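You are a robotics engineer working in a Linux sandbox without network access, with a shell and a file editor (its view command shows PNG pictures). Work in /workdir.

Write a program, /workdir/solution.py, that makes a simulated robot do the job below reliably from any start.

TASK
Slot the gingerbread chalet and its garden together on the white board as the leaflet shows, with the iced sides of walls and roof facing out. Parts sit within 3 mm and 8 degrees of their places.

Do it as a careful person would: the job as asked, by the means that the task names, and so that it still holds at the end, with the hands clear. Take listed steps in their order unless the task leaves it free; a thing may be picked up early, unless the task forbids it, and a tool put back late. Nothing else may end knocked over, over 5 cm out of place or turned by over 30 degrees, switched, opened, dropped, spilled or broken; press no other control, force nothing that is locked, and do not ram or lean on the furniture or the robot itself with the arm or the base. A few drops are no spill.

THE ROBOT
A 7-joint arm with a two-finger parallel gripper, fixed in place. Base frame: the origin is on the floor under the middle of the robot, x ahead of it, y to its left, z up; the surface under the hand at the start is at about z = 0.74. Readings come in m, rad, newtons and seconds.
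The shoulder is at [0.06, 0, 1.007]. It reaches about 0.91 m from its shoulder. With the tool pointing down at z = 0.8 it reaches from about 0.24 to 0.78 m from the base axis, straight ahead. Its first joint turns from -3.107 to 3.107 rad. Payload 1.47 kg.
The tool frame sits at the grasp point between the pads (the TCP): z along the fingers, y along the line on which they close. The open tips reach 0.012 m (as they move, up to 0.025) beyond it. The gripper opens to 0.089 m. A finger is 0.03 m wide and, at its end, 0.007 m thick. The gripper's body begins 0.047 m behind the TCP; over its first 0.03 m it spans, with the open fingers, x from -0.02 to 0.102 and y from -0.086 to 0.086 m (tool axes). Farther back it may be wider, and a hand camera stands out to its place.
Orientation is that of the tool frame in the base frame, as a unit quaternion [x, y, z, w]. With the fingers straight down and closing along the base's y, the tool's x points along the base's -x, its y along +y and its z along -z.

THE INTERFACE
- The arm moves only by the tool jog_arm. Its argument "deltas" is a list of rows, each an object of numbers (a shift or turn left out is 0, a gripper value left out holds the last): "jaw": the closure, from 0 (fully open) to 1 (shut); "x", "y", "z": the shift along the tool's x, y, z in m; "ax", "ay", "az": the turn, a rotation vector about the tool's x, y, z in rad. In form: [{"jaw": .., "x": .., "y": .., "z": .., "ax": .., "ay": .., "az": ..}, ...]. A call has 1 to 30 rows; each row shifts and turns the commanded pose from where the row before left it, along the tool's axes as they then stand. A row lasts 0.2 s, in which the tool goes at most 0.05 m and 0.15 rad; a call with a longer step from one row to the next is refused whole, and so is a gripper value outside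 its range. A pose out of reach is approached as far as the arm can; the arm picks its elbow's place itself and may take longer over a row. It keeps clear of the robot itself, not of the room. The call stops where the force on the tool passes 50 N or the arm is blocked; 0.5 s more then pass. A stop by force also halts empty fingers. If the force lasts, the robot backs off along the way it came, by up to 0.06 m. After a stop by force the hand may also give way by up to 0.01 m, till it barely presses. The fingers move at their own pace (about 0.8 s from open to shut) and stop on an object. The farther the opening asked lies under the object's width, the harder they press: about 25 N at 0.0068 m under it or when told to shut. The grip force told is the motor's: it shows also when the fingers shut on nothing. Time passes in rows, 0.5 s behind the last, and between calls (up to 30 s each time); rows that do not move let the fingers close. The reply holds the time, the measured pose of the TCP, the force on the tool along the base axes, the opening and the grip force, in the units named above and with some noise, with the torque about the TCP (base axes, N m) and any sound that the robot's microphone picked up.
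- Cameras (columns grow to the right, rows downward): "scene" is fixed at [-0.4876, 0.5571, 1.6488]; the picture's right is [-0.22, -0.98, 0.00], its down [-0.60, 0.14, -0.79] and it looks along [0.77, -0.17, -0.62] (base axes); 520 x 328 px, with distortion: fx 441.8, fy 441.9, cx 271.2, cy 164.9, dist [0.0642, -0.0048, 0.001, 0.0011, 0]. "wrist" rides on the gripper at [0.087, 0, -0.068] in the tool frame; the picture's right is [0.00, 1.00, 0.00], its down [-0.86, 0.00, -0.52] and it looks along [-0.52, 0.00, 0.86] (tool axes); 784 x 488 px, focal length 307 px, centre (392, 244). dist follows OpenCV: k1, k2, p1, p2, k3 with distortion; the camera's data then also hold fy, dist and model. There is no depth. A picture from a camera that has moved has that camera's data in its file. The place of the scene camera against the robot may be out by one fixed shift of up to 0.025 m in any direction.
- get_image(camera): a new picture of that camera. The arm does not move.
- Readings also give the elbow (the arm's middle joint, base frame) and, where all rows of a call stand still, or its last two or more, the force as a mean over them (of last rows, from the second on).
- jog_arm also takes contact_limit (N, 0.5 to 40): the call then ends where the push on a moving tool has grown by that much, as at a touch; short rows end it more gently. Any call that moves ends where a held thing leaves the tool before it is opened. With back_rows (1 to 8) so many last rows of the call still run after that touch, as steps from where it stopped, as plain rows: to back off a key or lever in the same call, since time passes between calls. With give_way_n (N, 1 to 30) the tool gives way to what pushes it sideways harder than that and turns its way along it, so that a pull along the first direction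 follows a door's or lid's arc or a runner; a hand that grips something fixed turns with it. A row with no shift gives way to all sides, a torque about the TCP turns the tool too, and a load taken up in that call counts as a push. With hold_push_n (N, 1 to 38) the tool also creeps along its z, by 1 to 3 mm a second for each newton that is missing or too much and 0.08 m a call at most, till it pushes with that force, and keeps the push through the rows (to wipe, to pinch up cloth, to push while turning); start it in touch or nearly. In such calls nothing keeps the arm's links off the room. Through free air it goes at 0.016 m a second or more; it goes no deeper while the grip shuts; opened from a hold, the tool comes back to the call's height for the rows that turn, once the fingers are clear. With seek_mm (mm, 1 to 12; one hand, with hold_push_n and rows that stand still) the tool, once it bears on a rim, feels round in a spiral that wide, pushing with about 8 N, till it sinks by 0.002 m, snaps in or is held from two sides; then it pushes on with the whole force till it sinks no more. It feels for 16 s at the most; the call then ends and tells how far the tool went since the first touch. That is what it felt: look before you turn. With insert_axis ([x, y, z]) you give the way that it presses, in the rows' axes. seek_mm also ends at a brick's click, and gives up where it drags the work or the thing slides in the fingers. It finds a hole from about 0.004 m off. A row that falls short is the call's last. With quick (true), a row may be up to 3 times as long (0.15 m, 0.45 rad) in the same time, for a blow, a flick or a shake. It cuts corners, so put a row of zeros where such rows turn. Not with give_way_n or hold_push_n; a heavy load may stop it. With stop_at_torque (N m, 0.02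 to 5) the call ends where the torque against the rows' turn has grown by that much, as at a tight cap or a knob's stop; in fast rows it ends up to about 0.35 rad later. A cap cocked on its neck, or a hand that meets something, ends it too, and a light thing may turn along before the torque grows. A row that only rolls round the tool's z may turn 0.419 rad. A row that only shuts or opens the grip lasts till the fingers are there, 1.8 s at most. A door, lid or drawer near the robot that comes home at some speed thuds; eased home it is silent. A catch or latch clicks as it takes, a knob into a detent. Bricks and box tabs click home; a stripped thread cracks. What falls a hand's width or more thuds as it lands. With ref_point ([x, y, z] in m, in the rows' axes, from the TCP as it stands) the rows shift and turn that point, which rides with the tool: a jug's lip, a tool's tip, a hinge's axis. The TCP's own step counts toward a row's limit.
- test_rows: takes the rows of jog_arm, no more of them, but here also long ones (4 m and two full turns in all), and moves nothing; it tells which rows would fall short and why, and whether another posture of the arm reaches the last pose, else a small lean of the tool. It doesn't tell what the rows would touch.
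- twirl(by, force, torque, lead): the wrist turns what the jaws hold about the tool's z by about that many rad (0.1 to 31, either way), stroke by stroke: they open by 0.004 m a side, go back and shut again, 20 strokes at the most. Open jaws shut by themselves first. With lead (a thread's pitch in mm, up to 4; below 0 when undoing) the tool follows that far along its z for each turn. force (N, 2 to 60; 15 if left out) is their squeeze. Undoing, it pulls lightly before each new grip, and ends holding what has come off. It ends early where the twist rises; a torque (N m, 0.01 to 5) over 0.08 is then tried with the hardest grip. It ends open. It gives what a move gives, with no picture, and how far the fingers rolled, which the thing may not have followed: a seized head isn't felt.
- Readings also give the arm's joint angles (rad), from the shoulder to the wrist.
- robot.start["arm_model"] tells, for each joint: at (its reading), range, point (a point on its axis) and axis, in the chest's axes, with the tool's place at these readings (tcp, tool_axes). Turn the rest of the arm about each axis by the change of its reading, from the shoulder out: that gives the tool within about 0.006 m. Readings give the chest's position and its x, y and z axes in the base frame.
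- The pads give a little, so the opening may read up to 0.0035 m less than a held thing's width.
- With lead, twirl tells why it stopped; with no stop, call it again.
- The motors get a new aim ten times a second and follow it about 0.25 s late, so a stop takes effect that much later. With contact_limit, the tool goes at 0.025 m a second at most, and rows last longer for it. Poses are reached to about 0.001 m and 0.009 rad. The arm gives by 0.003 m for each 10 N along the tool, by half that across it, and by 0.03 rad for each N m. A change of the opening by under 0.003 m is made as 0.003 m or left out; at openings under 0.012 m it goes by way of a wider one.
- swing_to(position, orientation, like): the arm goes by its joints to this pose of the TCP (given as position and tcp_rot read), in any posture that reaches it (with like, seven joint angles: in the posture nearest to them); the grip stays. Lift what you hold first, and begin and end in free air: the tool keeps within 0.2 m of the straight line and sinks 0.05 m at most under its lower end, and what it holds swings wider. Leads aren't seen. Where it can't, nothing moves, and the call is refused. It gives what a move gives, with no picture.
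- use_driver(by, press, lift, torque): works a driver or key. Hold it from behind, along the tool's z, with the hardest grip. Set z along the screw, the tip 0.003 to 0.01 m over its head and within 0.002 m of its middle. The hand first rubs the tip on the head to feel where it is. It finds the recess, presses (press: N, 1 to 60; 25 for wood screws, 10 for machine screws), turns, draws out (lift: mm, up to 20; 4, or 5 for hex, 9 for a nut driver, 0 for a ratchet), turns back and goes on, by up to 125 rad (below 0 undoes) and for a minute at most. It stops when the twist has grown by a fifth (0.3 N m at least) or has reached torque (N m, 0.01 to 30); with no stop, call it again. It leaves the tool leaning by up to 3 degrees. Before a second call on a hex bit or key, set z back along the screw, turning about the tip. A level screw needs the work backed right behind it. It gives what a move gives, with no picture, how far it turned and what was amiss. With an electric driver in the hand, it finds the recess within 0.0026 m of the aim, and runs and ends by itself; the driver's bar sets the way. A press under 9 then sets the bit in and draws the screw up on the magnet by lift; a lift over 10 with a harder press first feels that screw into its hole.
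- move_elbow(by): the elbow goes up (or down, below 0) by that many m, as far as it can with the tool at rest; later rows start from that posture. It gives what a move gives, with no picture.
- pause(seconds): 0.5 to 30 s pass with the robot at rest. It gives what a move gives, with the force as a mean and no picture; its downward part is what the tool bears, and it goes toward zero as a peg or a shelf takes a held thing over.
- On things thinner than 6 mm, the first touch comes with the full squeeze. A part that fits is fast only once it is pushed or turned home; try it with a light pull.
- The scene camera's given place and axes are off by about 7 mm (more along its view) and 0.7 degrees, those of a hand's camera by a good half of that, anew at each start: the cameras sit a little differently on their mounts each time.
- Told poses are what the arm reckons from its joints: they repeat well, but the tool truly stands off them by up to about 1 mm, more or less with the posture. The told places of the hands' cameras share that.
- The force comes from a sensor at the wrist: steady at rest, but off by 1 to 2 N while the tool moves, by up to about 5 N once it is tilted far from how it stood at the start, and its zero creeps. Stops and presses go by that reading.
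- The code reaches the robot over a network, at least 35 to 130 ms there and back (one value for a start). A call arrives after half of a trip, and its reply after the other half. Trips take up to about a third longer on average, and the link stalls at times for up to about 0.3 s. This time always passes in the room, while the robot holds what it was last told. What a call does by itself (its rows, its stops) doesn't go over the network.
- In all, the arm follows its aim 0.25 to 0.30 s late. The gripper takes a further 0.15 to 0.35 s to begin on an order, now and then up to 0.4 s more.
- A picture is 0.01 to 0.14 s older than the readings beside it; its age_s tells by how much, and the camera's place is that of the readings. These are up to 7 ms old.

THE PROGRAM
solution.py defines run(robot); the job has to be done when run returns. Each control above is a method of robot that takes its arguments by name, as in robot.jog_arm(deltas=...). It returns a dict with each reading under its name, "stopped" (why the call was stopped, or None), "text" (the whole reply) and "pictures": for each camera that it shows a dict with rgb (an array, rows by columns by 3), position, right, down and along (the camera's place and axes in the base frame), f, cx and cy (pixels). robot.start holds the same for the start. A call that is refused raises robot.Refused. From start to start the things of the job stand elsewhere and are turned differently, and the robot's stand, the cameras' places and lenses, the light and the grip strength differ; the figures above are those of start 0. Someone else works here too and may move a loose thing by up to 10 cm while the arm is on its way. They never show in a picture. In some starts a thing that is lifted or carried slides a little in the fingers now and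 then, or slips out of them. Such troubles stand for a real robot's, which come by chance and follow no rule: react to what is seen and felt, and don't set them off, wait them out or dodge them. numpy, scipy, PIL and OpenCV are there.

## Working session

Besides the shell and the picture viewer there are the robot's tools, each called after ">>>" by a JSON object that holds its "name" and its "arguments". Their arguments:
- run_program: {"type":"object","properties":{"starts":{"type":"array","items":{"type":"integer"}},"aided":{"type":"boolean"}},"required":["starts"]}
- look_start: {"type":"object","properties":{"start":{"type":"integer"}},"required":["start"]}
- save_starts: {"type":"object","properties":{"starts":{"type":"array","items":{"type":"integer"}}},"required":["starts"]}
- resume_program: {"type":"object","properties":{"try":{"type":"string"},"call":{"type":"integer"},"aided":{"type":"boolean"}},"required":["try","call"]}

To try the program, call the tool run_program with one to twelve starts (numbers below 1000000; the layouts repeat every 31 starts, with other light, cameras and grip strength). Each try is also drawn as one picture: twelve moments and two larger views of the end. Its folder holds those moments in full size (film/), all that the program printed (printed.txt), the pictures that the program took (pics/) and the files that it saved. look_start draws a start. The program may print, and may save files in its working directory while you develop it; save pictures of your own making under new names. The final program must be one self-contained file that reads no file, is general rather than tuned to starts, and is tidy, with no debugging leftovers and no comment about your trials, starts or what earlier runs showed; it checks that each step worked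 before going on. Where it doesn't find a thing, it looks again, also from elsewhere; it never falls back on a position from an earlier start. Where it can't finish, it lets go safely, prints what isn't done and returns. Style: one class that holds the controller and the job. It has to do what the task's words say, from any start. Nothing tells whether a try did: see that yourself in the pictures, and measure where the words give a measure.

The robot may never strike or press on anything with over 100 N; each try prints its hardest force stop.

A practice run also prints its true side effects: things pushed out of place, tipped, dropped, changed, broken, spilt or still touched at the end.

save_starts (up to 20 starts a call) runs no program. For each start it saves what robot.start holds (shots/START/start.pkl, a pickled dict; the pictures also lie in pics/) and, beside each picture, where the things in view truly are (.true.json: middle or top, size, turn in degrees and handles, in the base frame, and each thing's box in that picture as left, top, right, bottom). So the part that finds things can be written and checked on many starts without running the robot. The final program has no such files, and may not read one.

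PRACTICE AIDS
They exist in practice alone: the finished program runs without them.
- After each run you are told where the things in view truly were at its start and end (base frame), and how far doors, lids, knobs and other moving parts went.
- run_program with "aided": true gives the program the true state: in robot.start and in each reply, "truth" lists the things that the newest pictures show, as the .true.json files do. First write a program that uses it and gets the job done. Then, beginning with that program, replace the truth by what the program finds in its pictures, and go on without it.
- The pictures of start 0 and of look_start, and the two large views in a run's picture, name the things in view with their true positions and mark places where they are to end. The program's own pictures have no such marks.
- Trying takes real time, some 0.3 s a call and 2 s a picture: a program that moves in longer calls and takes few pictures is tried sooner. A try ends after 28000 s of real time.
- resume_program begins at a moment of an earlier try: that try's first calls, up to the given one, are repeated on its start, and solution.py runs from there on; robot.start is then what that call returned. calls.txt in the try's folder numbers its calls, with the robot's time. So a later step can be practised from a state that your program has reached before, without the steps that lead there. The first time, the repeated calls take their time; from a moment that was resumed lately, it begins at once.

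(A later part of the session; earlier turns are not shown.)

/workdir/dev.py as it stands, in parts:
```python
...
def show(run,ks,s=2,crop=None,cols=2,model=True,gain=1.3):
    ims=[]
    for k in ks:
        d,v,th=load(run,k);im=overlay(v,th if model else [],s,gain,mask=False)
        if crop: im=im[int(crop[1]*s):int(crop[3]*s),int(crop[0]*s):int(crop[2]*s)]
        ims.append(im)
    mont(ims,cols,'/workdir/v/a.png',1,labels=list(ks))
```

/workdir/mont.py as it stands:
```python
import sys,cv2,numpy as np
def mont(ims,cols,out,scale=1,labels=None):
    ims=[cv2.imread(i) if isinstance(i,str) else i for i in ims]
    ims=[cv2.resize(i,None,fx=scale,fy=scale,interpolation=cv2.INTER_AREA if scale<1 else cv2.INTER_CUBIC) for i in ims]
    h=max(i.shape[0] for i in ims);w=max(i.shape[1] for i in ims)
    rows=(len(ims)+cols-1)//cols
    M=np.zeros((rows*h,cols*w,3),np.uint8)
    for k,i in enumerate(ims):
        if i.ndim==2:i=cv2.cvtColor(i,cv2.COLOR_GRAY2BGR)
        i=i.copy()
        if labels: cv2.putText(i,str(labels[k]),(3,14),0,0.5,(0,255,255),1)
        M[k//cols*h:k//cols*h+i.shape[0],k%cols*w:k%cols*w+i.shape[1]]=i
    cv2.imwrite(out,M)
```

```bash
cd /workdir && cat src/20_look.py src/30_plan.py src/40_job.py
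```

```text
    # ------------------------------------------------------------------ seeing

    @staticmethod
    def told_camera(picture):
        u, _, v = np.linalg.svd(np.c_[picture["right"], picture["down"], picture["along"]])
        return pose(picture["position"], u @ v)

    def look(self):
        reply = self.robot.get_image(camera="wrist")
        self.truth = reply.get('truth')  #DEV
        picture = reply["pictures"]["wrist"]
        self.note_tool(self.told_camera(picture) @ inv(self.mount))
        view = make_view(picture, self.tool @ self.mount @ self.mount_error, self.tool, self.opening)
        if self.white is None:
            self.white = white_of(view)
        self.shots = getattr(self, 'shots', 0) + 1  #DEV
        __import__('pickle').dump(dict(rgb=view.rgb, f=view.f, cx=view.centre[0], cy=view.centre[1], camera=view.camera, tool=self.tool, opening=self.opening, white=self.white, truth=self.truth, things=[(t.kind, t.pose, t is self.held, t.base and t.base.kind) for t in self.things]), open(f'view{self.shots:03d}.pkl', 'wb'))  #DEV
        self.log('view', self.shots)  #DEV
        return read_colours(view, self.white)

    def look_at(self, point, distance, turn, tilt):
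        """A view of the point from that far; tilt 0 keeps the tool upright, more tilt looks further outward."""
        R = downward(azimuth(point) + turn) @ rot(0, tilt, 0)
        goal = within_reach(pose(point - distance * R @ self.mount[:3, 2] - R @ self.mount[:3, 3], R))
        self.travel(goal)
        return self.look()

    def close_views(self, point):
        """Views of a place from both sides and from the robot's side."""
        near = radius_of(point) < 0.42
        return [self.look_at(point, 0.26, turn, tilt)
                for turn, tilt in ((PI / 2, 0.1), (PI, 0.0 if near else 1.0), (1.5 * PI, 0.1))]

    def group(self, thing):
        """The thing with all that is slotted together with it; the rack or board comes last."""
        root = thing.base or thing
        return [t for t in self.things if t.base is root] + [root]

    def shift(self, things, change):
        for thing in things:
            thing.pose = change @ thing.pose

    def sight_board(self):
        """The board's rough place, from the fixed camera or else from a sweep of the wrist camera."""
        centre = polar(0, 0, self.table)
        for az in (None, -1.0, -0.3, 0.4, 1.1, 1.8):
            views = [] if az is None else [self.look_at(polar(az, 0.45, self.table), 0.45, PI, 0.45)]
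            picture = self.robot.get_image(camera="scene")["pictures"]["scene"]
            self.white = None
            for view in [make_view(picture, self.told_camera(picture))] + views:
                found = detect(layouts("board")[0], [read_colours(view, white_of(view))], centre, 0.75, [], 4, 0.01)
                if found and found[0][0] > LEAST_MERIT["board"]:
                    return found[0][1][:3, 3]
        raise Trouble("the board is not in sight")

    def find_board(self):
        """Looks at the board from above and tells its front from its back by the slots."""
        place = self.sight_board()
        view = self.look_at(place, 0.30, PI, 0.2)
        layout = layouts("board")[0]
        found = detect(layout, [view], place, 0.15, [], 3, 0.01)
        if not found or found[0][0] < LEAST_MERIT["board"]:
            raise Trouble("the board is not where it was seen")
        ways = [found[0][1] @ layout[0].pose @ pose(R=rot(0, 0, yaw)) for yaw in (0, PI)]
        self.log('board', found[0][0], [round(slot_darkness(M, view), 2) for M in ways])  #DEV
        self.board = thing_of("board", max(ways, key=lambda M: slot_darkness(M, view)))
        self.things = [self.board]
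        return view

    def calibrate(self, views):
        """Finds how the camera really sits on the hand from the views that show the board."""
        sightings = []
        for view in views:
            fit = fit_edges([self.board], self.board.pose, [view], [0.012] * 3 + [0.02] * 3,
                            [0.02, 0.014, 0.007, 0.003, MM])
            fit = fit_edges(moved([self.board], fit.change), fit.frame, [view], [0.02] * 3 + [0.05] * 3, [MM, MM])
            fit.seen = inv(view.camera) @ fit.frame
            if fit.count > 120 and fit.support > 0.6:
                sightings.append((view.camera, fit))
        if len(sightings) < 4:
            raise Trouble("too few views show the board")
        error, board, misfit = hand_eye(sightings, self.board.pose)
        self.log('calibrated', untwist(error) * 1000, misfit)  #DEV
        if np.median(misfit) > 2.5:
            raise Trouble("the views of the board disagree")
        self.mount_error = self.mount_error @ error
        for view in views:
            view.camera = view.camera @ error
        self.board.pose = board
        self.table = board[2, 3] - 16.5 * MM

    def survey(self):
        """Calibrates the camera and finds all the parts."""
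        views = [self.find_board()]
        centre = self.board.pose[:3, 3]
        az = azimuth(centre)
        for point, distance, turn, tilt in ((centre, 0.24, 1.5 * PI, 0.0),
                                            (polar(az - 0.4, 0.52, self.table), 0.38, 1.5 * PI, 0.45),
                                            (polar(az - 0.75, 0.50, self.table), 0.38, PI, 0.55),
                                            (centre, 0.24, PI / 2, 0.45),
                                            (polar(az + 0.35, 0.52, self.table), 0.38, PI / 2, 0.45),
                                            (polar(az + 0.65, 0.48, self.table), 0.38, PI, 0.55),
                                            (polar(az - 0.1, 0.60, self.table), 0.38, PI, 0.7)):
            views.append(self.look_at(point, distance, turn, tilt))
        self.calibrate(views)
        self.missing = [layouts(kind) for kind in KIT]
        self.search(views, centre, 0.65)
        self.sweep()
        self.read_icing(views)
        for t in self.things: self.log(t.kind, middle(t), self.versus(t))  #DEV

    def candidates(self, ways, views, centre, radius):
        """Where the views suggest that a missing thing is: (merit, its things), the best first."""
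        kind, found = ways[0][-1].kind, []
        rise = 3 * MM if kind in SMALL else 0.0
        for layout in ways:
            keep = 4 if len(layout) > 1 else 14 if radius > 0.2 else 6
            for score, frame in detect(layout, views, np.r_[centre[:2], self.table + rise], radius, self.things,
                                       keep, 1.5 * MM + 1.5 * rise):
                found.append((score / LEAST_MERIT[kind], [thing_of(t.kind, frame @ t.pose) for t in layout]))
        return sorted(found, key=lambda entry: -entry[0])

    def adopt(self, things):
        """Adds a found thing, with what is slotted into it, to the known ones."""
        root = things[-1]
        for part in things[:-1]:
            part.base = root
        self.things += things

    def search(self, views, centre, radius, second_looks=3):
        """Searches the views for the missing things; doubtful sightings and small parts get a closer look."""
        for ways in list(self.missing):
            kind = ways[0][-1].kind
            found = [(score, things) for score, things in self.candidates(ways, views, centre, radius)
                     if not any(t.kind == kind and norm(middle(t) - middle(things[-1])) < 0.028 for t in self.things)]
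            tried = []
            for score, things in found:
                place = middle(things[-1])
                if score < 0.35 or len(tried) >= second_looks:
                    break
                if any(norm(place - other) < 0.04 for other in tried):
                    continue
                self.log('search', kind, score, place)  #DEV
                if score < 1.25 or kind in SMALL:
                    tried.append(place)
                    score, things = (self.candidates(ways, self.close_views(place), place, 0.06) + [(0, None)])[0]
                    self.log('  close', score)  #DEV
                if score > 1:
                    self.adopt(things)
                    self.missing = without(self.missing, [ways])
                    break

    def sweep(self):
        """Looks over the whole table, piece by piece, as long as something is missing."""
        az = azimuth(self.board.pose[:3, 3])
        for offset, (radius, tilt) in itertools.product((-0.4, 0.1, -0.9, 0.6, 1.1, -1.4), ((0.7, 0.9), (0.36, 0.3))):
            if not self.missing:
                return
            point = polar(az + offset, radius, self.table)
            self.search([self.look_at(point, 0.33, PI + side, tilt) for side in (-0.4, 0.4)], point, 0.3, 1)

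    def read_icing(self, views):
        """Turns each wall and gable, as it is known, so that its iced face is on its -y side."""
        unread = [t for t in self.things if t.kind in ICED]
        for aside in (None, 0.09, -0.09):
            if aside is not None and unread:
                rack = unread[0].base.pose
                turn = (np.arctan2(rack[1, 1], rack[0, 1]) - azimuth(rack[:3, 3]) - PI / 2) % PI + PI / 2
                views = [self.look_at(apply(rack, [aside, 0, 0.02]), 0.3, turn, -0.15)]
            for part in list(unread):
                side = iced_side(part, views, without(self.things, [part]))
                self.log('icing', part.kind, side, [np.round(icing_on(part, s, views, without(self.things, [part])), 1) for s in (-1, 1)])  #DEV
                if side:
                    part.pose = part.pose @ pose(R=rot(0, 0, PI * (side > 0)))
                    unread = without(unread, [part])

    def track(self, thing, view):
        """Refines where a thing is, with its group; False if the view doesn't show it near there."""
        group = self.group(thing)
        others = without(self.things, group)
        frame, fits = pose(middle(group[-1])), []
        for reach in (5 * MM, 14 * MM):
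            fits.append(fit_edges(group, frame, [view], [reach / 2, reach / 2, 0.7 * MM, 0.003, 0.003, 6 * reach],
                                  [reach, reach / 2, 2 * MM, MM], others))
            if fits[-1].support > 0.75:
                break
        fit = max(fits, key=lambda f: f.support)
        score = merit(moved(group, fit.change), [discounting(view, others)], others, fit) / LEAST_MERIT[group[-1].kind]
        self.log('track', group[-1].kind, untwist(inv(frame) @ fit.frame) * 1000, fit.count, fit.support, score)  #DEV
        if fit.support < 0.5 or score < 0.6:
            return False
        self.shift(group, fit.change)
        return True

    def lose(self, thing):
        """Moves a thing that is no longer where it was to the missing ones and looks for it."""
        group = self.group(thing)
        root, place = group[-1], middle(group[-1])
        self.things = without(self.things, group)
        frame = root.pose @ inv(resting(root.kind).pose)
        self.missing.append([[thing_of(t.kind, inv(frame) @ t.pose) for t in group]] if len(group) > 1
                            else layouts(root.kind))
        self.search(self.close_views(place), place, 0.18)
        self.sweep()

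    def measure_grip(self, view):
        """Refines how the held part sits in the fingers, in which it may have slid or turned."""
        part, others = self.held, without(self.things, [self.held])
        frame = self.tool @ pose(UP * (tip_length(self.opening) - 0.008))

        def fit(start, spread, widths):
            model = thing_of(part.kind, frame @ start @ inv(frame) @ self.tool @ self.taken)
            found = fit_edges([model], frame @ start, [view], spread, widths, others, 0.4 * MM)
            return Record(pose=found.change @ model.pose, score=found.support + found.crosswise, f=found)

        best = fit(np.eye(4), [0.8 * MM, 0.7 * MM, 0.6 * MM, 0.008, 0.006, 0.008], [2 * MM, MM, MM])
        self.log('grip', untwist(inv(frame) @ best.f.frame) * 1000, best.f.count, best.f.support, best.f.crosswise, best.f.swell * 1000)  #DEV
        if best.score < 1.55:
            slid = max((fit(twist([x, 0, z, 0, pitch, 0]), [3 * MM, 0.7 * MM, 3 * MM, 0.008, 0.05, 0.008],
                            [4 * MM, 2 * MM, MM, MM])
                        for x, z, pitch in itertools.product((0, -0.005, 0.005), (0, -0.005, 0.006), (0, -0.1, 0.1))),
                       key=lambda f: f.score)
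            self.log('  slid?', untwist(inv(frame) @ slid.f.frame) * 1000, slid.f.support, slid.f.crosswise, slid.f.swell * 1000)  #DEV
            if slid.score > best.score + 0.2:
                best, self.taken = slid, inv(self.tool) @ slid.pose
        part.pose, self.grip = best.pose, inv(self.tool) @ best.pose

    def measure_seat(self, view, base, anchor, place):
        """Where a seat of the board or rack is, going by the parts that will carry the new one."""
        if not self.track(base, view):
            raise Trouble(f"the {base.kind} is not where it was")
        frame = base.pose @ place
        carriers = [t for t in self.things if t.base is base and t.kind == anchor
                    and norm(t.pose[:3, 3] - frame[:3, 3]) < 0.11]
        if not carriers:
            return frame
        fit = fit_edges(carriers, frame, [view], [0.5 * MM] * 3 + [0.004] * 3, [1.5 * MM, MM],
                        without(self.things, carriers))
        self.log('anchor', untwist(inv(frame) @ fit.frame) * 1000, fit.count, fit.support)  #DEV
        return fit.frame

    # ------------------------------------------------------------------ planning

    def clear_area(self):
        """The outline of the area between the robot and the things, where nothing unknown stands."""
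        return cv2.convexHull(np.vstack([cloud(self.things)[::5], SHOULDER])[:, :2].astype(np.float32))

    def crowding(self, M, opening, points, axis, least):
        """A cost for the hand's nearness to the points as it comes along the axis; infinite if it won't fit."""
        low = hand_corners(M, opening)[:, 2] - self.table
        if low.min() < 0.5 * MM or low[16:].min() < 4 * MM:
            return np.inf
        gap = 1.0
        for back in (0, 0.015, 0.04):
            gap = min(gap, clearance(shifted(M, axis * back), opening, points))
            if gap < least:
                return np.inf
        return (max(0.0, 4 * MM - gap) / (2 * MM)) ** 2

    def plan(self, part, base, seats):
        """The best way to take the part to one of the seats of the board or rack, or None."""
        way, area = HANDLING[part.kind], self.clear_area()
        opening = way.width + 2 * ROOM
        around, scene = cloud(self.things), cloud(without(self.things, [part]))
        around = around[norm(around - middle(part)) < 0.18]
        turns = [np.eye(3)] if part.kind in ICED else spins(part.kind)[::2 if part.kind == "toadstool" else 1]
        ends = [(place, pose(R=turn), frame, scene[(norm(scene - frame[:3, 3]) < 0.2) & (scene[:, 2] > frame[2, 3] - 0.04)])
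                for place in seats for frame in [base.pose @ place] for turn in turns]
        best, least_rest = Record(cost=np.inf), 0.0
        options = [(cost + strain(M) + trespass(M, area), M) for cost, M in grips(part)]
        for cost, take in sorted(options, key=lambda option: option[0]):
            if cost + least_rest >= best.cost:
                break
            cost += self.crowding(take, opening, around, UP, MM)
            if cost >= best.cost:
                continue
            grip = inv(take) @ part.pose
            puts = [frame @ turn @ inv(grip) for _, turn, frame, _ in ends]
            for total, k in sorted((cost + strain(put) + trespass(put, area), k) for k, put in enumerate(puts)):
                place, turn, frame, near = ends[k]
                if total + least_rest >= best.cost:
                    break
                for short in np.arange(0, way.short + MM / 2, MM):
                    rest = self.crowding(shifted(puts[k], frame[:3, 2] * short), opening, near, frame[:3, 2], 0.4 * MM)
                    if rest < np.inf:
                        rest = min(rest, 1.5) + 2.5 * short / way.entry
                        if total + rest < best.cost:
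                            least_rest = 0.8 * rest if way.short else 0.0
                            best = Record(cost=total + rest, part=part, grip=grip, base=base, seat=place, turn=turn,
                                          short=short)
                        break
        return best if best.cost < np.inf else None

    # ------------------------------------------------------------------ handling

    def clasp(self, part):
        """Closes on a part just hard enough to carry it, since all the parts are soft.

        The fingers land a little differently each time, so they try again rather than ask for more."""
        way = HANDLING[part.kind]
        for attempt in range(14):
            self.set_jaw(way.width - way.pinch - 0.3 * MM * max(0, attempt - (9 if part.kind in ICED else 1)))
            self.log('clasp', self.opening * 1000, self.squeeze, self.force)  #DEV
            if self.squeeze > (2.6 if part.kind in ICED and attempt < 7 else 1.9):
                return
            if self.opening < way.width - 2.5 * MM:
                break
            self.set_jaw(way.width + 2 * ROOM)
        raise Trouble(f"the fingers found no {part.kind}")

    def check_hold(self):
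        if self.squeeze < 0.8 or self.reply["stopped"]:
            self.rest()
            if self.squeeze < 0.8:
                raise Trouble(f"the {self.held.kind} slipped out of the fingers")

    def pick(self, plan):
        part = plan.part
        self.set_jaw(HANDLING[part.kind].width + 2 * ROOM)
        self.travel(part.pose @ inv(plan.grip))
        for close in (False, True):
            if not self.track(part, self.look()):
                self.lose(part)
                raise Trouble(f"the {part.kind} was not where it had been")
            self.log('  pick', self.versus(part))  #DEV
            take = part.pose @ inv(plan.grip)
            over = cloud([part])[:, 2].max() - hand_corners(take, self.opening)[:, 2].min() + 0.02
            self.descend(shifted(take, UP * 3 * MM) if close else within_reach(shifted(take, UP * over)))
        self.trim(shifted(take, UP * 3 * MM), 0.5 * MM)
        if self.creep(take, -UP, 1.5, False) > 0.5 * MM:
            self.move(shifted(self.aim, UP * 1.5 * MM))
        self.clasp(part)
        self.grip = self.taken = squared(inv(self.tool) @ part.pose, part.kind)
        self.held, part.base = part, None
        if not self.move(shifted(self.aim, UP * 0.018), step=0.004, limit=5):
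            self.check_hold()
            raise Trouble(f"the {part.kind} does not come free")
        self.check_hold()

    def place(self, plan, anchor):
        part, way = plan.part, HANDLING[plan.part.kind]

        def above(height):
            return lifted(frame, height) @ plan.turn @ inv(self.grip)

        frame = plan.base.pose @ plan.seat
        self.travel(above(way.entry + 0.025))
        for gap in (0.018, 0.005):
            self.check_hold()
            view = self.look()
            self.measure_grip(view)
            frame = self.measure_seat(view, plan.base, anchor, plan.seat)
            self.log('  held', self.versus(part), 'board', self.versus(plan.base), 'to go', untwist(inv(frame @ plan.turn) @ part.pose) * 1000)  #DEV
            self.descend(above(way.entry + gap))
        self.trim(above(way.entry + gap))
        left = self.creep(above(plan.short - MM), -frame[:3, 2], 1.6)
        view = self.look()
        self.measure_grip(view)
        frame = self.measure_seat(view, plan.base, anchor, plan.seat)
        self.log('  down', left * 1000, self.versus(part), untwist(inv(frame @ plan.turn) @ part.pose) * 1000)  #DEV
        self.move(shifted(self.aim, frame[:3, 2] * 0.8 * MM))
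        self.set_jaw(way.width + 7 * MM)
        self.held, part.base, part.seat = None, plan.base, plan.seat @ plan.turn
        part.pose = plan.base.pose @ part.seat
        self.move(shifted(self.aim, frame[:3, 2] * 0.05), step=0.01, settle=1)
        view = self.look()
        frame = self.measure_seat(view, plan.base, anchor, plan.seat)
        fit = fit_edges([thing_of(part.kind, frame @ plan.turn)], frame, [view], [MM, MM, 4 * MM, 0.03, 0.03, 0.01],
                        [4 * MM, 2 * MM, MM], without(self.things, [part]))
        self.log('  PLACED', part.kind, self.versus(part), untwist(inv(frame) @ fit.frame) * 1000, fit.support)  #DEV

    # ------------------------------------------------------------------ the job

    def build(self):
        self.take_posture()
        self.set_jaw(0.012)
        self.survey()
        for name, kind, anchor, seats in STEPS:
            free = list(seats)
            while free:
                parts = [t for t in self.things if t.kind == kind and t.base is not self.board]
                plans = [p for p in (self.plan(part, self.board, free) for part in parts) if p]
                plan = min(plans, key=lambda p: p.cost)
                self.log('PLAN', kind, plan.cost, plan.short * 1000, untwist(plan.grip), [round(p.cost, 1) for p in plans])  #DEV
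                self.pick(plan)
                self.place(plan, anchor)
                free = without(free, [plan.seat])


def run(robot):
    ChaletBuilder(robot).build()
```

```bash
cd /workdir && cat dev.py; cat exp.sh; tail -30 runs/021*/log.txt | cut -c1-220; ls runs/021*/ | tail -30
```

```text
import pickle,sys,glob,time
exec(compile(''.join(open(_f).read() for _f in sorted(glob.glob('/workdir/src/*.py'))),'/workdir/solution.py','exec'))
from mont import mont
np.set_printoptions(precision=2,suppress=True,linewidth=170)
def overlay(view,things,s=2,gain=1.3,mask=True,crop=None,others=()):
    im=view.rgb[...,::-1].astype(float)*gain
    if mask: im[~view.seen]+=[40,0,0]
    im=cv2.resize(np.clip(im,0,255).astype(np.uint8),None,fx=s,fy=s,interpolation=cv2.INTER_CUBIC)
    if things:
        p,d,o=visible_edges(view,things,others);u=project(view,p)[0]
        for a,oo in zip(u,o): cv2.circle(im,tuple(np.round(((a+.5)*s-.5)*16).astype(int)),12,(255,255,0) if oo else (255,0,255),-1,cv2.LINE_AA,4)
    if crop is not None:
        c=project(view,apply(things[0].pose,things[0].shape.middle))[0]*s
        im=cv2.getRectSubPix(im,crop,tuple(map(float,np.round(c))))
    return im
KIND={'gingerbread board':'board','gingerbread side wall':'wall','gingerbread gable':'gable','gingerbread roof plank':'plank','sugar ridge beam':'beam','red-dotted fir half':'red_fir','white-dotted fir half':'white_fir','gingerbread chimney':'chimney','marzipan toadstool':'toadstool'}
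def T(kind,M): return Record(kind=kind,shape=SHAPES[kind],pose=M)
def true_things(truth):
    out=[]
    for t in truth:
        k=KIND.get(t['name'])
        if k is None: continue
        R=rot(0,0,np.radians(t['yaw']+(90 if k in('plank','beam') else 0)))
        th=T(k,pose(np.array(t['centre'])-R@SHAPES[k].middle,R));th.tilt=t['tilt'];th.centre=np.array(t['centre']);out.append(th)
    return out
def old(n,x=None):
    P=pickle.load(open('/workdir/runs/'+n+'.pkl','rb'))
    return P
def survey(n):
    d=pickle.load(open(glob.glob(f'/workdir/runs/*_start{n}/survey.pkl')[-1],'rb'))
    th=true_things(d['truth']);B=th[0]
    told=[ChaletBuilder.told_camera(P) for P in d['pics']]
    V=[make_view(P,c,P['tool'],P['opening']) for P,c in zip(d['pics'],told)]
    S=[]
    for v in V:
        r=fit_edges([B],B.pose,[v],[.01]*3+[.02]*3,[.014,.007,.003,.001]);r=fit_edges(moved([B],r.change),r.frame,[v],[.02]*3+[.05]*3,[.001,.001]);r.seen=inv(v.camera)@r.frame
        if r.count>120 and r.support>.6:S.append((v.camera,r))
    X,M,res=hand_eye(S,B.pose)
    for v in V: v.camera=v.camera@X
    d['X']=X;d['res']=res;d['dB']=untwist(inv(B.pose)@M);B.pose=M
    return d,th,V
STARTS=[8,14,33,34,35,38,40,43,47,53]
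def old(n):
    P=pickle.load(open('/workdir/runs/'+n+'.pkl','rb'));x=np.load('/workdir/x1.npy');B=T('board',np.load('/workdir/B1.npy'))
    v=make_view(P,ChaletBuilder.told_camera(P)@twist(x[:6]))
    r=fit_edges([B],v.camera,[v],[.0007]*3+[.002]*3,[.002,.001])
    if r.count>40: v.camera=inv(r.change)@v.camera
    return v
def back(v,uv,z):
    d=v.camera[:3,:3]@np.r_[(np.array(uv)-v.centre)/v.f,1];return v.camera[:3,3]+d*(z-v.camera[2,3])/d[2]
def lying(v,foot,top,z0,z1=None):
    a,b=back(v,foot,z0),back(v,top,z1 or z0);z=unit(b-a);x=unit(np.cross(UP,z));return pose(a,np.c_[x,np.cross(z,x),z])
def refit(t,V,spread=[.003]*3+[.05]*3,widths=[.003,.002,.001,.001],others=()):
    r=fit_edges([t],t.pose,V,spread,widths,others);t.pose=r.frame;return r
def with_racks(th):
    w=[t for t in th if t.kind=='wall'][0];f=[t for t in th if t.kind=='red_fir'][0]
    return th+[T('wall_rack',w.pose@pose([0,.0675,0])),T('fir_rack',f.pose@pose([.145,0,0]))]
def load(run,k):
    d=pickle.load(open(glob.glob(f'/workdir/runs/{run}*/view{k:03d}.pkl')[0],'rb'))
    v=read_colours(make_view(d,d['camera'],d['tool'],d['opening']),d['white'])
    th=[]
    for kind,M,held,base in d['things']:
        t=thing_of(kind,M);t.held=held;t.basekind=base;th.append(t)
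    return d,v,th
def show(run,ks,s=2,crop=None,cols=2,model=True,gain=1.3):
    ims=[]
    for k in ks:
        d,v,th=load(run,k);im=overlay(v,th if model else [],s,gain,mask=False)
        if crop: im=im[int(crop[1]*s):int(crop[3]*s),int(crop[0]*s):int(crop[2]*s)]
        ims.append(im)
    mont(ims,cols,'/workdir/v/a.png',1,labels=list(ks))
#!/bin/bash
cd /workdir; cat src/*.py $1 > solution.py; python3 -c "import ast;ast.parse(open('solution.py').read())"
490.9 anchor [ 0.28  0.48 -0.04  0.37  1.68 -1.07] 107 0.89
490.9   down 2.13 err [ 0.6 -0.2  0.4] tilt 0 yaw 91.0 [ 0.81  0.18  1.06 -5.37  0.81  0.17]
494.9 view 38
494.9 track board [-0.6  -0.63 -1.12 -1.43  0.51  0.4 ] 672 0.81 0.93
494.9 anchor [ 0.06 -0.12  0.09  0.63  4.39 -1.38] 162 0.86
494.9   PLACED gable err [ 1.  -2.  -1.8] tilt 0 yaw 91.0 [ 0.93 -0.18  1.36 -6.97 -5.26 -0.61] 0.92
494.9 PLAN plank 0.0 0.0 [0.   0.   0.03 0.   3.14 0.  ] [np.float64(0.0), np.float64(0.0), np.float64(0.0), np.float64(0.2)]
502.6 view 39
502.6 track plank [ 0.31  0.78 -0.25 -0.53  0.03  0.64] 196 0.79 1.84
502.6   pick err [ 0.7  0.4 -0.4] tilt 0 yaw -7.0
507.7 view 40
507.7 track plank [ 0.02 -0.06  0.1  -1.93  0.26 -1.61] 188 0.85 2.11
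507.7   pick err [ 0.7  0.4 -0.3] tilt 0 yaw -7.0
515.6   creep 3.17 [-0.38  0.52  0.  ] [0. 0. 0.] 0.0
516.4   creep 2.97 [0.42 0.22 0.  ] [-0.06  0.09 -0.03] 0.1
517.2   creep 2.87 [ 0.12 -0.88  0.  ] [ 0.04 -0.01  0.07] 0.0
518.1   creep 2.07 [ 0.12 -0.78  0.  ] [-0.16 -0.01  0.07] 0.1
518.9   creep 1.87 [-0.48  0.32  0.  ] [-0.26  0.09  0.07] 0.1
519.7   creep 2.07 [0.32 0.42 0.  ] [-0.16 -0.01  0.07] 0.0
520.5   creep 1.07 [0.32 0.22 0.  ] [-0.16  0.09  0.07] 0.1
521.4   creep -0.13 [0.62 0.02 0.  ] [-0.06  0.29  0.17] 0.0
522.8 clasp 30.0 3.4 [ 0.04  0.56 -0.3 ]
529.6 view 41
529.6 grip [-0.91  0.29  0.08  1.45 -1.41  0.79] 142 0.81 0.8 -0.14
529.6 track board [-0.42  1.77  1.56  2.85 -4.27  2.43] 577 0.84 0.75
529.6 anchor [-0.76 -0.62 -1.55  0.21 -3.7   4.15] 168 0.94
529.6   held err [-0.2 -0.4  0.7] tilt 28 yaw 91.0 board err [-0.8  0.3  0.2] tilt 0 yaw -89.0 to go [ -1.63  17.98  65.7    0.15 -18.8   -1.15]
532.4 view 42
532.4 grip [-0.93  0.36  0.17  1.64 -3.82  2.18] 142 0.93 0.95 -0.19
532.4 track board [ 0.34  0.35  0.05  1.01  1.03 -3.56] 478 0.8 0.41
view013.pkl
view014.pkl
view015.pkl
view016.pkl
view017.pkl
view018.pkl
view019.pkl
view020.pkl
view021.pkl
view022.pkl
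view023.pkl
view024.pkl
view025.pkl
view026.pkl
view027.pkl
view028.pkl
view029.pkl
view030.pkl
view031.pkl
view032.pkl
view033.pkl
view034.pkl
view035.pkl
view036.pkl
view037.pkl
view038.pkl
view039.pkl
view040.pkl
view041.pkl
view042.pkl
```

```bash
cd /workdir && python3 -c "
from dev import *
show('021',[41,42],1.25,cols=2)
"
```

```text
(no output)
```

View /workdir/v/a.png

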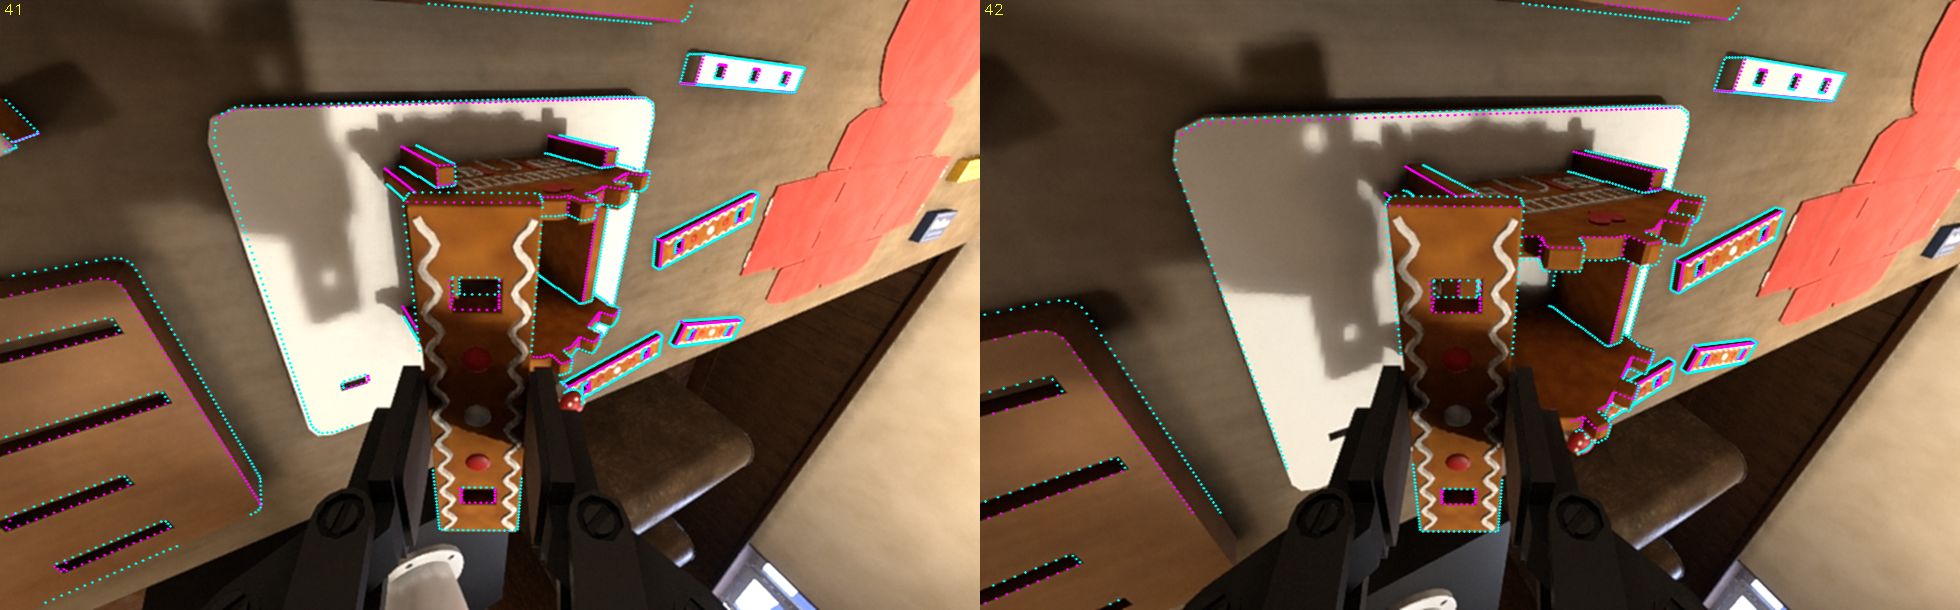

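```bash
cd /workdir && awk '$1>395 && $1<492' runs/021*/log.txt | grep -v view | cut -c1-110 | awk 'NR%2==0' | head -70; cat t8.py; head -5 runs/021*/calls.txt | cut -c1-200
```

```text
398.8 clasp 8.0 1.0 [ 0.4   0.15 -0.3 ]
403.7 clasp 8.0 0.1 [ 0.34  0.14 -0.3 ]
408.6 clasp 7.6 3.7 [ 0.37  0.1  -0.34]
416.7 track board [-0.12 -0.41 -0.13  0.96  6.08 -3.82] 566 0.88 1.42
416.7   held err [ 1.   0.4 -0.1] tilt 1 yaw 91.0 board err [ 0.6 -0.1 -0.1] tilt 0 yaw -89.0 to go [  0.27  -
419.6 track board [ 0.15 -0.07  0.14 -0.78  1.22 -0.64] 529 0.84 1.23
419.6   held err [ 0.1  0.1 -0. ] tilt 1 yaw 91.0 board err [ 0.7 -0.2 -0. ] tilt 0 yaw -89.0 to go [-1.00e-02
423.8   creep 56.73 [ 0.11  0.22 -0.  ] [-0.05 -0.18  0.11] 3.4
425.4   creep 55.74 [-0.09  0.22  0.  ] [-0.25 -0.18  0.01] 3.2
427.1   creep 53.23 [ 0.19  0.12 -0.  ] [-0.25 -0.08  0.01] 3.2
428.7   creep 52.24 [-0.02  0.31 -0.  ] [-0.25 -0.08 -0.09] 3.9
430.4   creep 49.53 [ 0.16  0.31 -0.  ] [-0.25 -0.18 -0.19] 3.5
432.1   creep 48.43 [ 0.25  0.21 -0.  ] [-0.05 -0.08 -0.09] 3.5
433.7   creep 45.93 [ 0.13  0.3  -0.  ] [-0.05 -0.18 -0.19] 3.1
435.4   creep 44.93 [ 0.12  0.2  -0.  ] [-0.25 -0.18  0.01] 3.2
437.0   creep 42.53 [ 0.2  0.3 -0. ] [-0.35  0.02 -0.09] 3.4
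438.6   creep 41.43 [ 0.39  0.2  -0.  ] [-0.15  0.02 -0.09] 3.3
440.3   creep 40.13 [ 0.18  0.29 -0.  ] [-0.15 -0.28  0.11] 3.1
441.9   creep 38.93 [ 0.46 -0.28 -0.  ] [-0.15 -0.08 -0.19] 3.3
443.8   creep 38.04 [-0.55  0.12  0.  ] [-0.65  0.02  0.01] 3.7
445.4   creep 38.24 [-0.45  0.11  0.  ] [-0.15 -0.08  0.01] 3.0
447.0   creep 36.74 [-0.26  0.01  0.  ] [-0.15 -0.18 -0.09] 3.6
448.7   creep 34.24 [-0.08 -0.09  0.  ] [-0.15 -0.08  0.01] 2.7
450.4   creep 32.64 [-0.19 -0.1   0.  ] [-0.05 -0.18  0.11] 3.8
452.1   creep 31.44 [-0.2 -0.1  0. ] [-0.15  0.02  0.01] 3.3
453.7   creep 28.83 [ 0.18 -0.1  -0.  ] [-0.15 -0.08  0.01] 3.0
455.4   creep 27.73 [ 0.07 -0.1  -0.  ] [-0.25 -0.08  0.11] 3.3
457.0   creep 25.64 [-0.05 -0.31  0.  ] [-0.15  0.02  0.21] 3.1
458.7   creep 24.04 [-0.06 -0.01  0.  ] [-0.35 -0.28  0.11] 3.5
460.3   creep 21.64 [-0.08 -0.31  0.  ] [-0.15 -0.18  0.01] 3.4
462.0   creep 20.74 [-0.19 -0.32  0.  ] [-0.25  0.02  0.11] 3.1
463.6   creep 17.83 [ 0.19 -0.02 -0.  ] [-0.25 -0.08  0.11] 3.5
465.3   creep 17.03 [ 0.18 -0.12 -0.  ] [-0.25  0.02  0.01] 2.9
466.9   creep 15.84 [-0.53  0.12  0.  ] [-0.35  0.02  0.01] 3.1
468.6   creep 15.73 [-0.45 -0.08  0.  ] [0.05 0.12 0.11] 3.3
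470.2   creep 14.23 [-0.46 -0.08  0.  ] [-0.25  0.02 -0.19] 3.3
471.9   creep 14.62 [ 0.05 -0.18 -0.  ] [ 0.95 -0.08  0.61] 3.4
473.5   creep 13.32 [ 0.54 -0.24 -0.  ] [0.55 0.02 0.31] 3.1
475.2   creep 13.42 [ 0.35  0.12 -0.  ] [0.15 0.02 0.01] 3.2
476.9   creep 11.33 [ 0.03  0.11 -0.  ] [-0.15  0.02  0.21] 3.1
478.6   creep 8.93 [ 0.01  0.21 -0.  ] [0.05 0.02 0.31] 3.3
480.2   creep 7.93 [-0.19  0.21  0.  ] [-0.05  0.02  0.11] 3.8
481.9   creep 5.43 [-0.21  0.3   0.  ] [-0.15  0.02  0.01] 3.4
483.5   creep 4.43 [-0.32  0.3   0.  ] [-0.25  0.02 -0.19] 3.2
485.2   creep 4.73 [ 0.08  0.   -0.  ] [0.95 0.02 0.61] 3.8
486.8   creep 3.43 [ 0.24 -0.19 -0.  ] [0.15 0.12 0.31] 2.6
488.5   creep 2.13 [-0.07  0.    0.  ] [-0.25  0.62  1.81] 3.4
490.1   creep 2.13 [ 0.42  0.45 -0.  ] [ 1.15 -0.28  2.81] 3.1
490.9 grip [-0.08  0.25  0.21 -6.04 -4.78  6.4 ] 74 0.91 0.79 -0.08
490.9 anchor [ 0.28  0.48 -0.04  0.37  1.68 -1.07] 107 0.89
# offline planner test on the true layouts
exec(open('/workdir/dev.py').read())
import json
def scene(k):
    t=json.load(open(glob.glob(f'/workdir/shots/{k}/pics/*scene.true.json')[0]))['things']
    th=[]
    for x in with_racks(true_things(t)):
        y=thing_of(x.kind,x.pose);y.tilt=getattr(x,'tilt',0)
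        if y.tilt>45:
            lay=layouts(x.kind)[1][0];y.pose=pose(np.r_[x.centre[:2],.74],x.pose[:3,:3])@lay.pose
        th.append(y)
    b=ChaletBuilder.__new__(ChaletBuilder);b.things=th;b.board=th[0];b.table=.74;b.held=None
    return b
if __name__=='__main__':
  for k in map(int,sys.argv[1:]):
    b=scene(k);line=f'{k}: ';t0=time.time()
    for name,kind,anchor,seats in STEPS:
        free=list(seats)
        while free:
            parts=[t for t in b.things if t.kind==kind and t.base is not b.board]
            plans=[p for p in (b.plan(t,b.board,free) for t in parts) if p]
            if plans:
                p=min(plans,key=lambda p:p.cost);take=p.part.pose@inv(p.grip)
                line+=f'{kind[:2]} {p.cost:.1f}'+(f'/s{p.short*1000:.0f}' if p.short else '')+(f'/p{np.degrees(np.arccos(-take[2,2])):.0f}' if take[2,2]>-.999 else '')+' '
                part,st,turn=p.part,p.seat,p.turn
            else: line+=f'{kind[:2]} NONE ';part,st,turn=parts[0],free[0],np.eye(4)
            part.base=b.board;part.pose=b.board.pose@st@turn;free=without(free,[st])
    print(line,f'[{time.time()-t0:.0f}s]',flush=True)
1 1.4 s jog_arm
2 5.7 s swing_to
3 7.5 s jog_arm
4 7.6 s get_image
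5 10.0 s jog_arm
```

```bash
cd /workdir && cat e13.py; python3 t8.py 0 2 7 8 9 16 21 23 24 25 30
```

```text
def run(robot):
    b=ChaletBuilder(robot)
    tr=robot.start['truth']
    b.take_posture()
    rng=np.random.default_rng(0)
    def closes(name,W,depth,ds,turn):
        t=min([x for x in tr if name in x['name']],key=lambda x:radius_of(np.array(x['centre'])));c=np.array(t['centre']);top=t['foot_top_z'][1]
        if radius_of(c)>.7: return
        h=np.radians(t['yaw']+turn)
        if abs(wrap(h-azimuth(c)))<PI/2: h+=PI
        M=pose([c[0],c[1],top-depth*MM+.0254],downward(h))
        b.set_jaw((W+9)*MM)
        b.travel(M);b.move(shifted(M,UP*.04),settle=1);b.trim(shifted(M,UP*.04));b.move(M,step=.01,settle=1);b.trim(M)
        for d in ds:
            L=[]
            for k in range(10):
                b.set_jaw((W-d)*MM);L.append(b.squeeze);b.set_jaw((W+6+rng.uniform(0,3))*MM)
            b.log(name,d,*[f'{x:.1f}' for x in L])
        b.move(shifted(b.aim,UP*.06),step=.01)
    closes('plank',30.7,6,(2,2.6),90);closes('beam',18,6,(1.6,2.2),90);closes('chimney',21,16,(1.8,2.4),0);closes('toadstool',26,19.5,(2,2.6),0)
    t=max([x for x in tr if 'plank' in x['name'] or 'beam' in x['name']],key=lambda x:radius_of(np.array(x['centre'])))
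    c=np.array(t['centre']);c[2]=t['foot_top_z'][1]
    h=np.radians(t['yaw']+90);across=rot(0,0,h)[:,1];across*=np.sign(across@level(c-SHOULDER))
    b.set_jaw(0)
    for lean in np.radians(np.arange(10,50,5)):
        R=rot(np.cross(-UP,across)*lean)@downward(h)
        if winding(pose(c,R))<.8 or winding(pose(c,R))>5.5: R=R@rot(0,0,PI)
        M=pose(c,R);low=hand_corners(M,0)[:16];low=low[np.argsort(low[:,2])[:2]].mean(0)
        M=shifted(M,c-low)
        if stretch(shifted(M,UP*.02))<.635: break
    b.log('drag',t['name'],c,np.degrees(lean),stretch(M))
    b.travel(M);b.descend(shifted(M,UP*.005));b.creep(shifted(M,-UP*.004),-UP,2.5)
    for k in range(6):
        b.move(shifted(b.aim,-across*.015),step=.005);r=robot.get_image(camera='wrist')
        b.log(b.tool[:3,3]*1000,b.force,[(x['centre'],x['yaw']) for x in r['truth'] if x['name']==t['name'] and norm(np.array(x['centre'])-b.tool[:3,3])<.1][-1:])
    b.move(shifted(b.aim,UP*.05))
0: wa 0.0 wa 0.3 ga 0.0 ga 0.0 pl 0.0 pl 0.0 pl 3.4/s6 pl 3.7/s5/p10 be 3.9/p20 ch 0.0 re 0.0 re 0.7/p10 wh 2.0/s14 wh 2.0/s14 to 2.5/p20  [6s]
2: wa 0.0 wa 0.3 ga 0.0 ga 0.0 pl 0.0 pl 0.0 pl 3.2/s5 pl 3.7/s6/p10 be NONE ch 0.2 re 0.0 re 0.4 wh 2.0/s14 wh 2.0/s14 to 0.9/p10  [3s]
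7: wa 0.0 wa 0.3 ga 0.0 ga 0.0 pl 0.0 pl 0.0 pl 3.4/s6 pl 3.7/s6/p10 be 2.8/p20 ch NONE re 0.0 re 0.8/p10 wh 2.0/s14 wh 2.1/s14 to 0.8/p10  [2s]
8: wa 0.1 wa 0.3 ga 0.0 ga 0.0 pl 0.0 pl 0.0 pl 3.2/s6 pl 3.4/s6 be 2.3/p10 ch 0.0 re 0.0 re 0.0 wh 2.0/s14 wh 2.0/s14 to 4.5/p53  [1s]
9: wa 0.0 wa 0.3 ga 0.0 ga 0.0 pl 0.0 pl 0.0 pl 3.2/s6 pl 3.2/s6 be 1.9 ch NONE re 0.2 re 1.8/p20 wh 2.1/s14 wh 2.8/s12/p10 to 4.7/p53  [2s]
16: wa 0.0 wa 0.3 ga 0.0 ga 0.0 pl 0.0 pl 0.2 pl 3.5/s6 pl 5.0/s6/p10 be 1.5 ch 2.0/p20 re 0.0 re 0.7/p10 wh 2.1/s14 wh 2.1/s14 to 0.9/p10  [2s]
21: wa 0.1 wa 0.3 ga 0.0 ga 0.0 pl 0.0 pl 0.0 pl 3.4/s6 pl 3.4/s6 be NONE ch 1.0 re 0.0 re 0.3 wh 2.0/s14 wh 2.0/s14 to 2.9/p20  [10s]
23: wa 0.0 wa 0.3 ga 0.0 ga 0.0 pl 0.0 pl 0.0 pl 3.2/s6 pl 3.3/s6 be 3.2/p20 ch 2.4/p20 re 0.9 re 2.7/p20 wh 2.8/s14 wh 3.6/s12/p10 to 2.0/p20  [4s]
24: wa 0.1 wa 0.4 ga 0.0 ga 0.0 pl 0.0 pl 0.0 pl 3.3/s6 pl 4.1/s6/p10 be 1.5 ch 0.0 re 0.2 re 2.5/p20 wh 2.0/s14 wh 3.0/s12/p10 to 2.8/p20  [3s]
25: wa 0.1 wa 0.6 ga 0.0 ga 0.1 pl 0.0 pl 0.0 pl 3.2/s6 pl 3.2/s6 be 1.8 ch NONE re 0.0 re 1.3/p20 wh 2.0/s14 wh 2.3/s14 to 0.8/p10  [3s]
30: wa 0.0 wa 0.3 ga 0.0 ga 0.0 pl 0.0 pl 0.0 pl 3.4/s6 pl NONE be 2.8/p20 ch 0.3 re 0.6 re 2.4/p20 wh 2.5/s14 wh 3.2/s12/p10 to 2.5/p20  [6s]
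```

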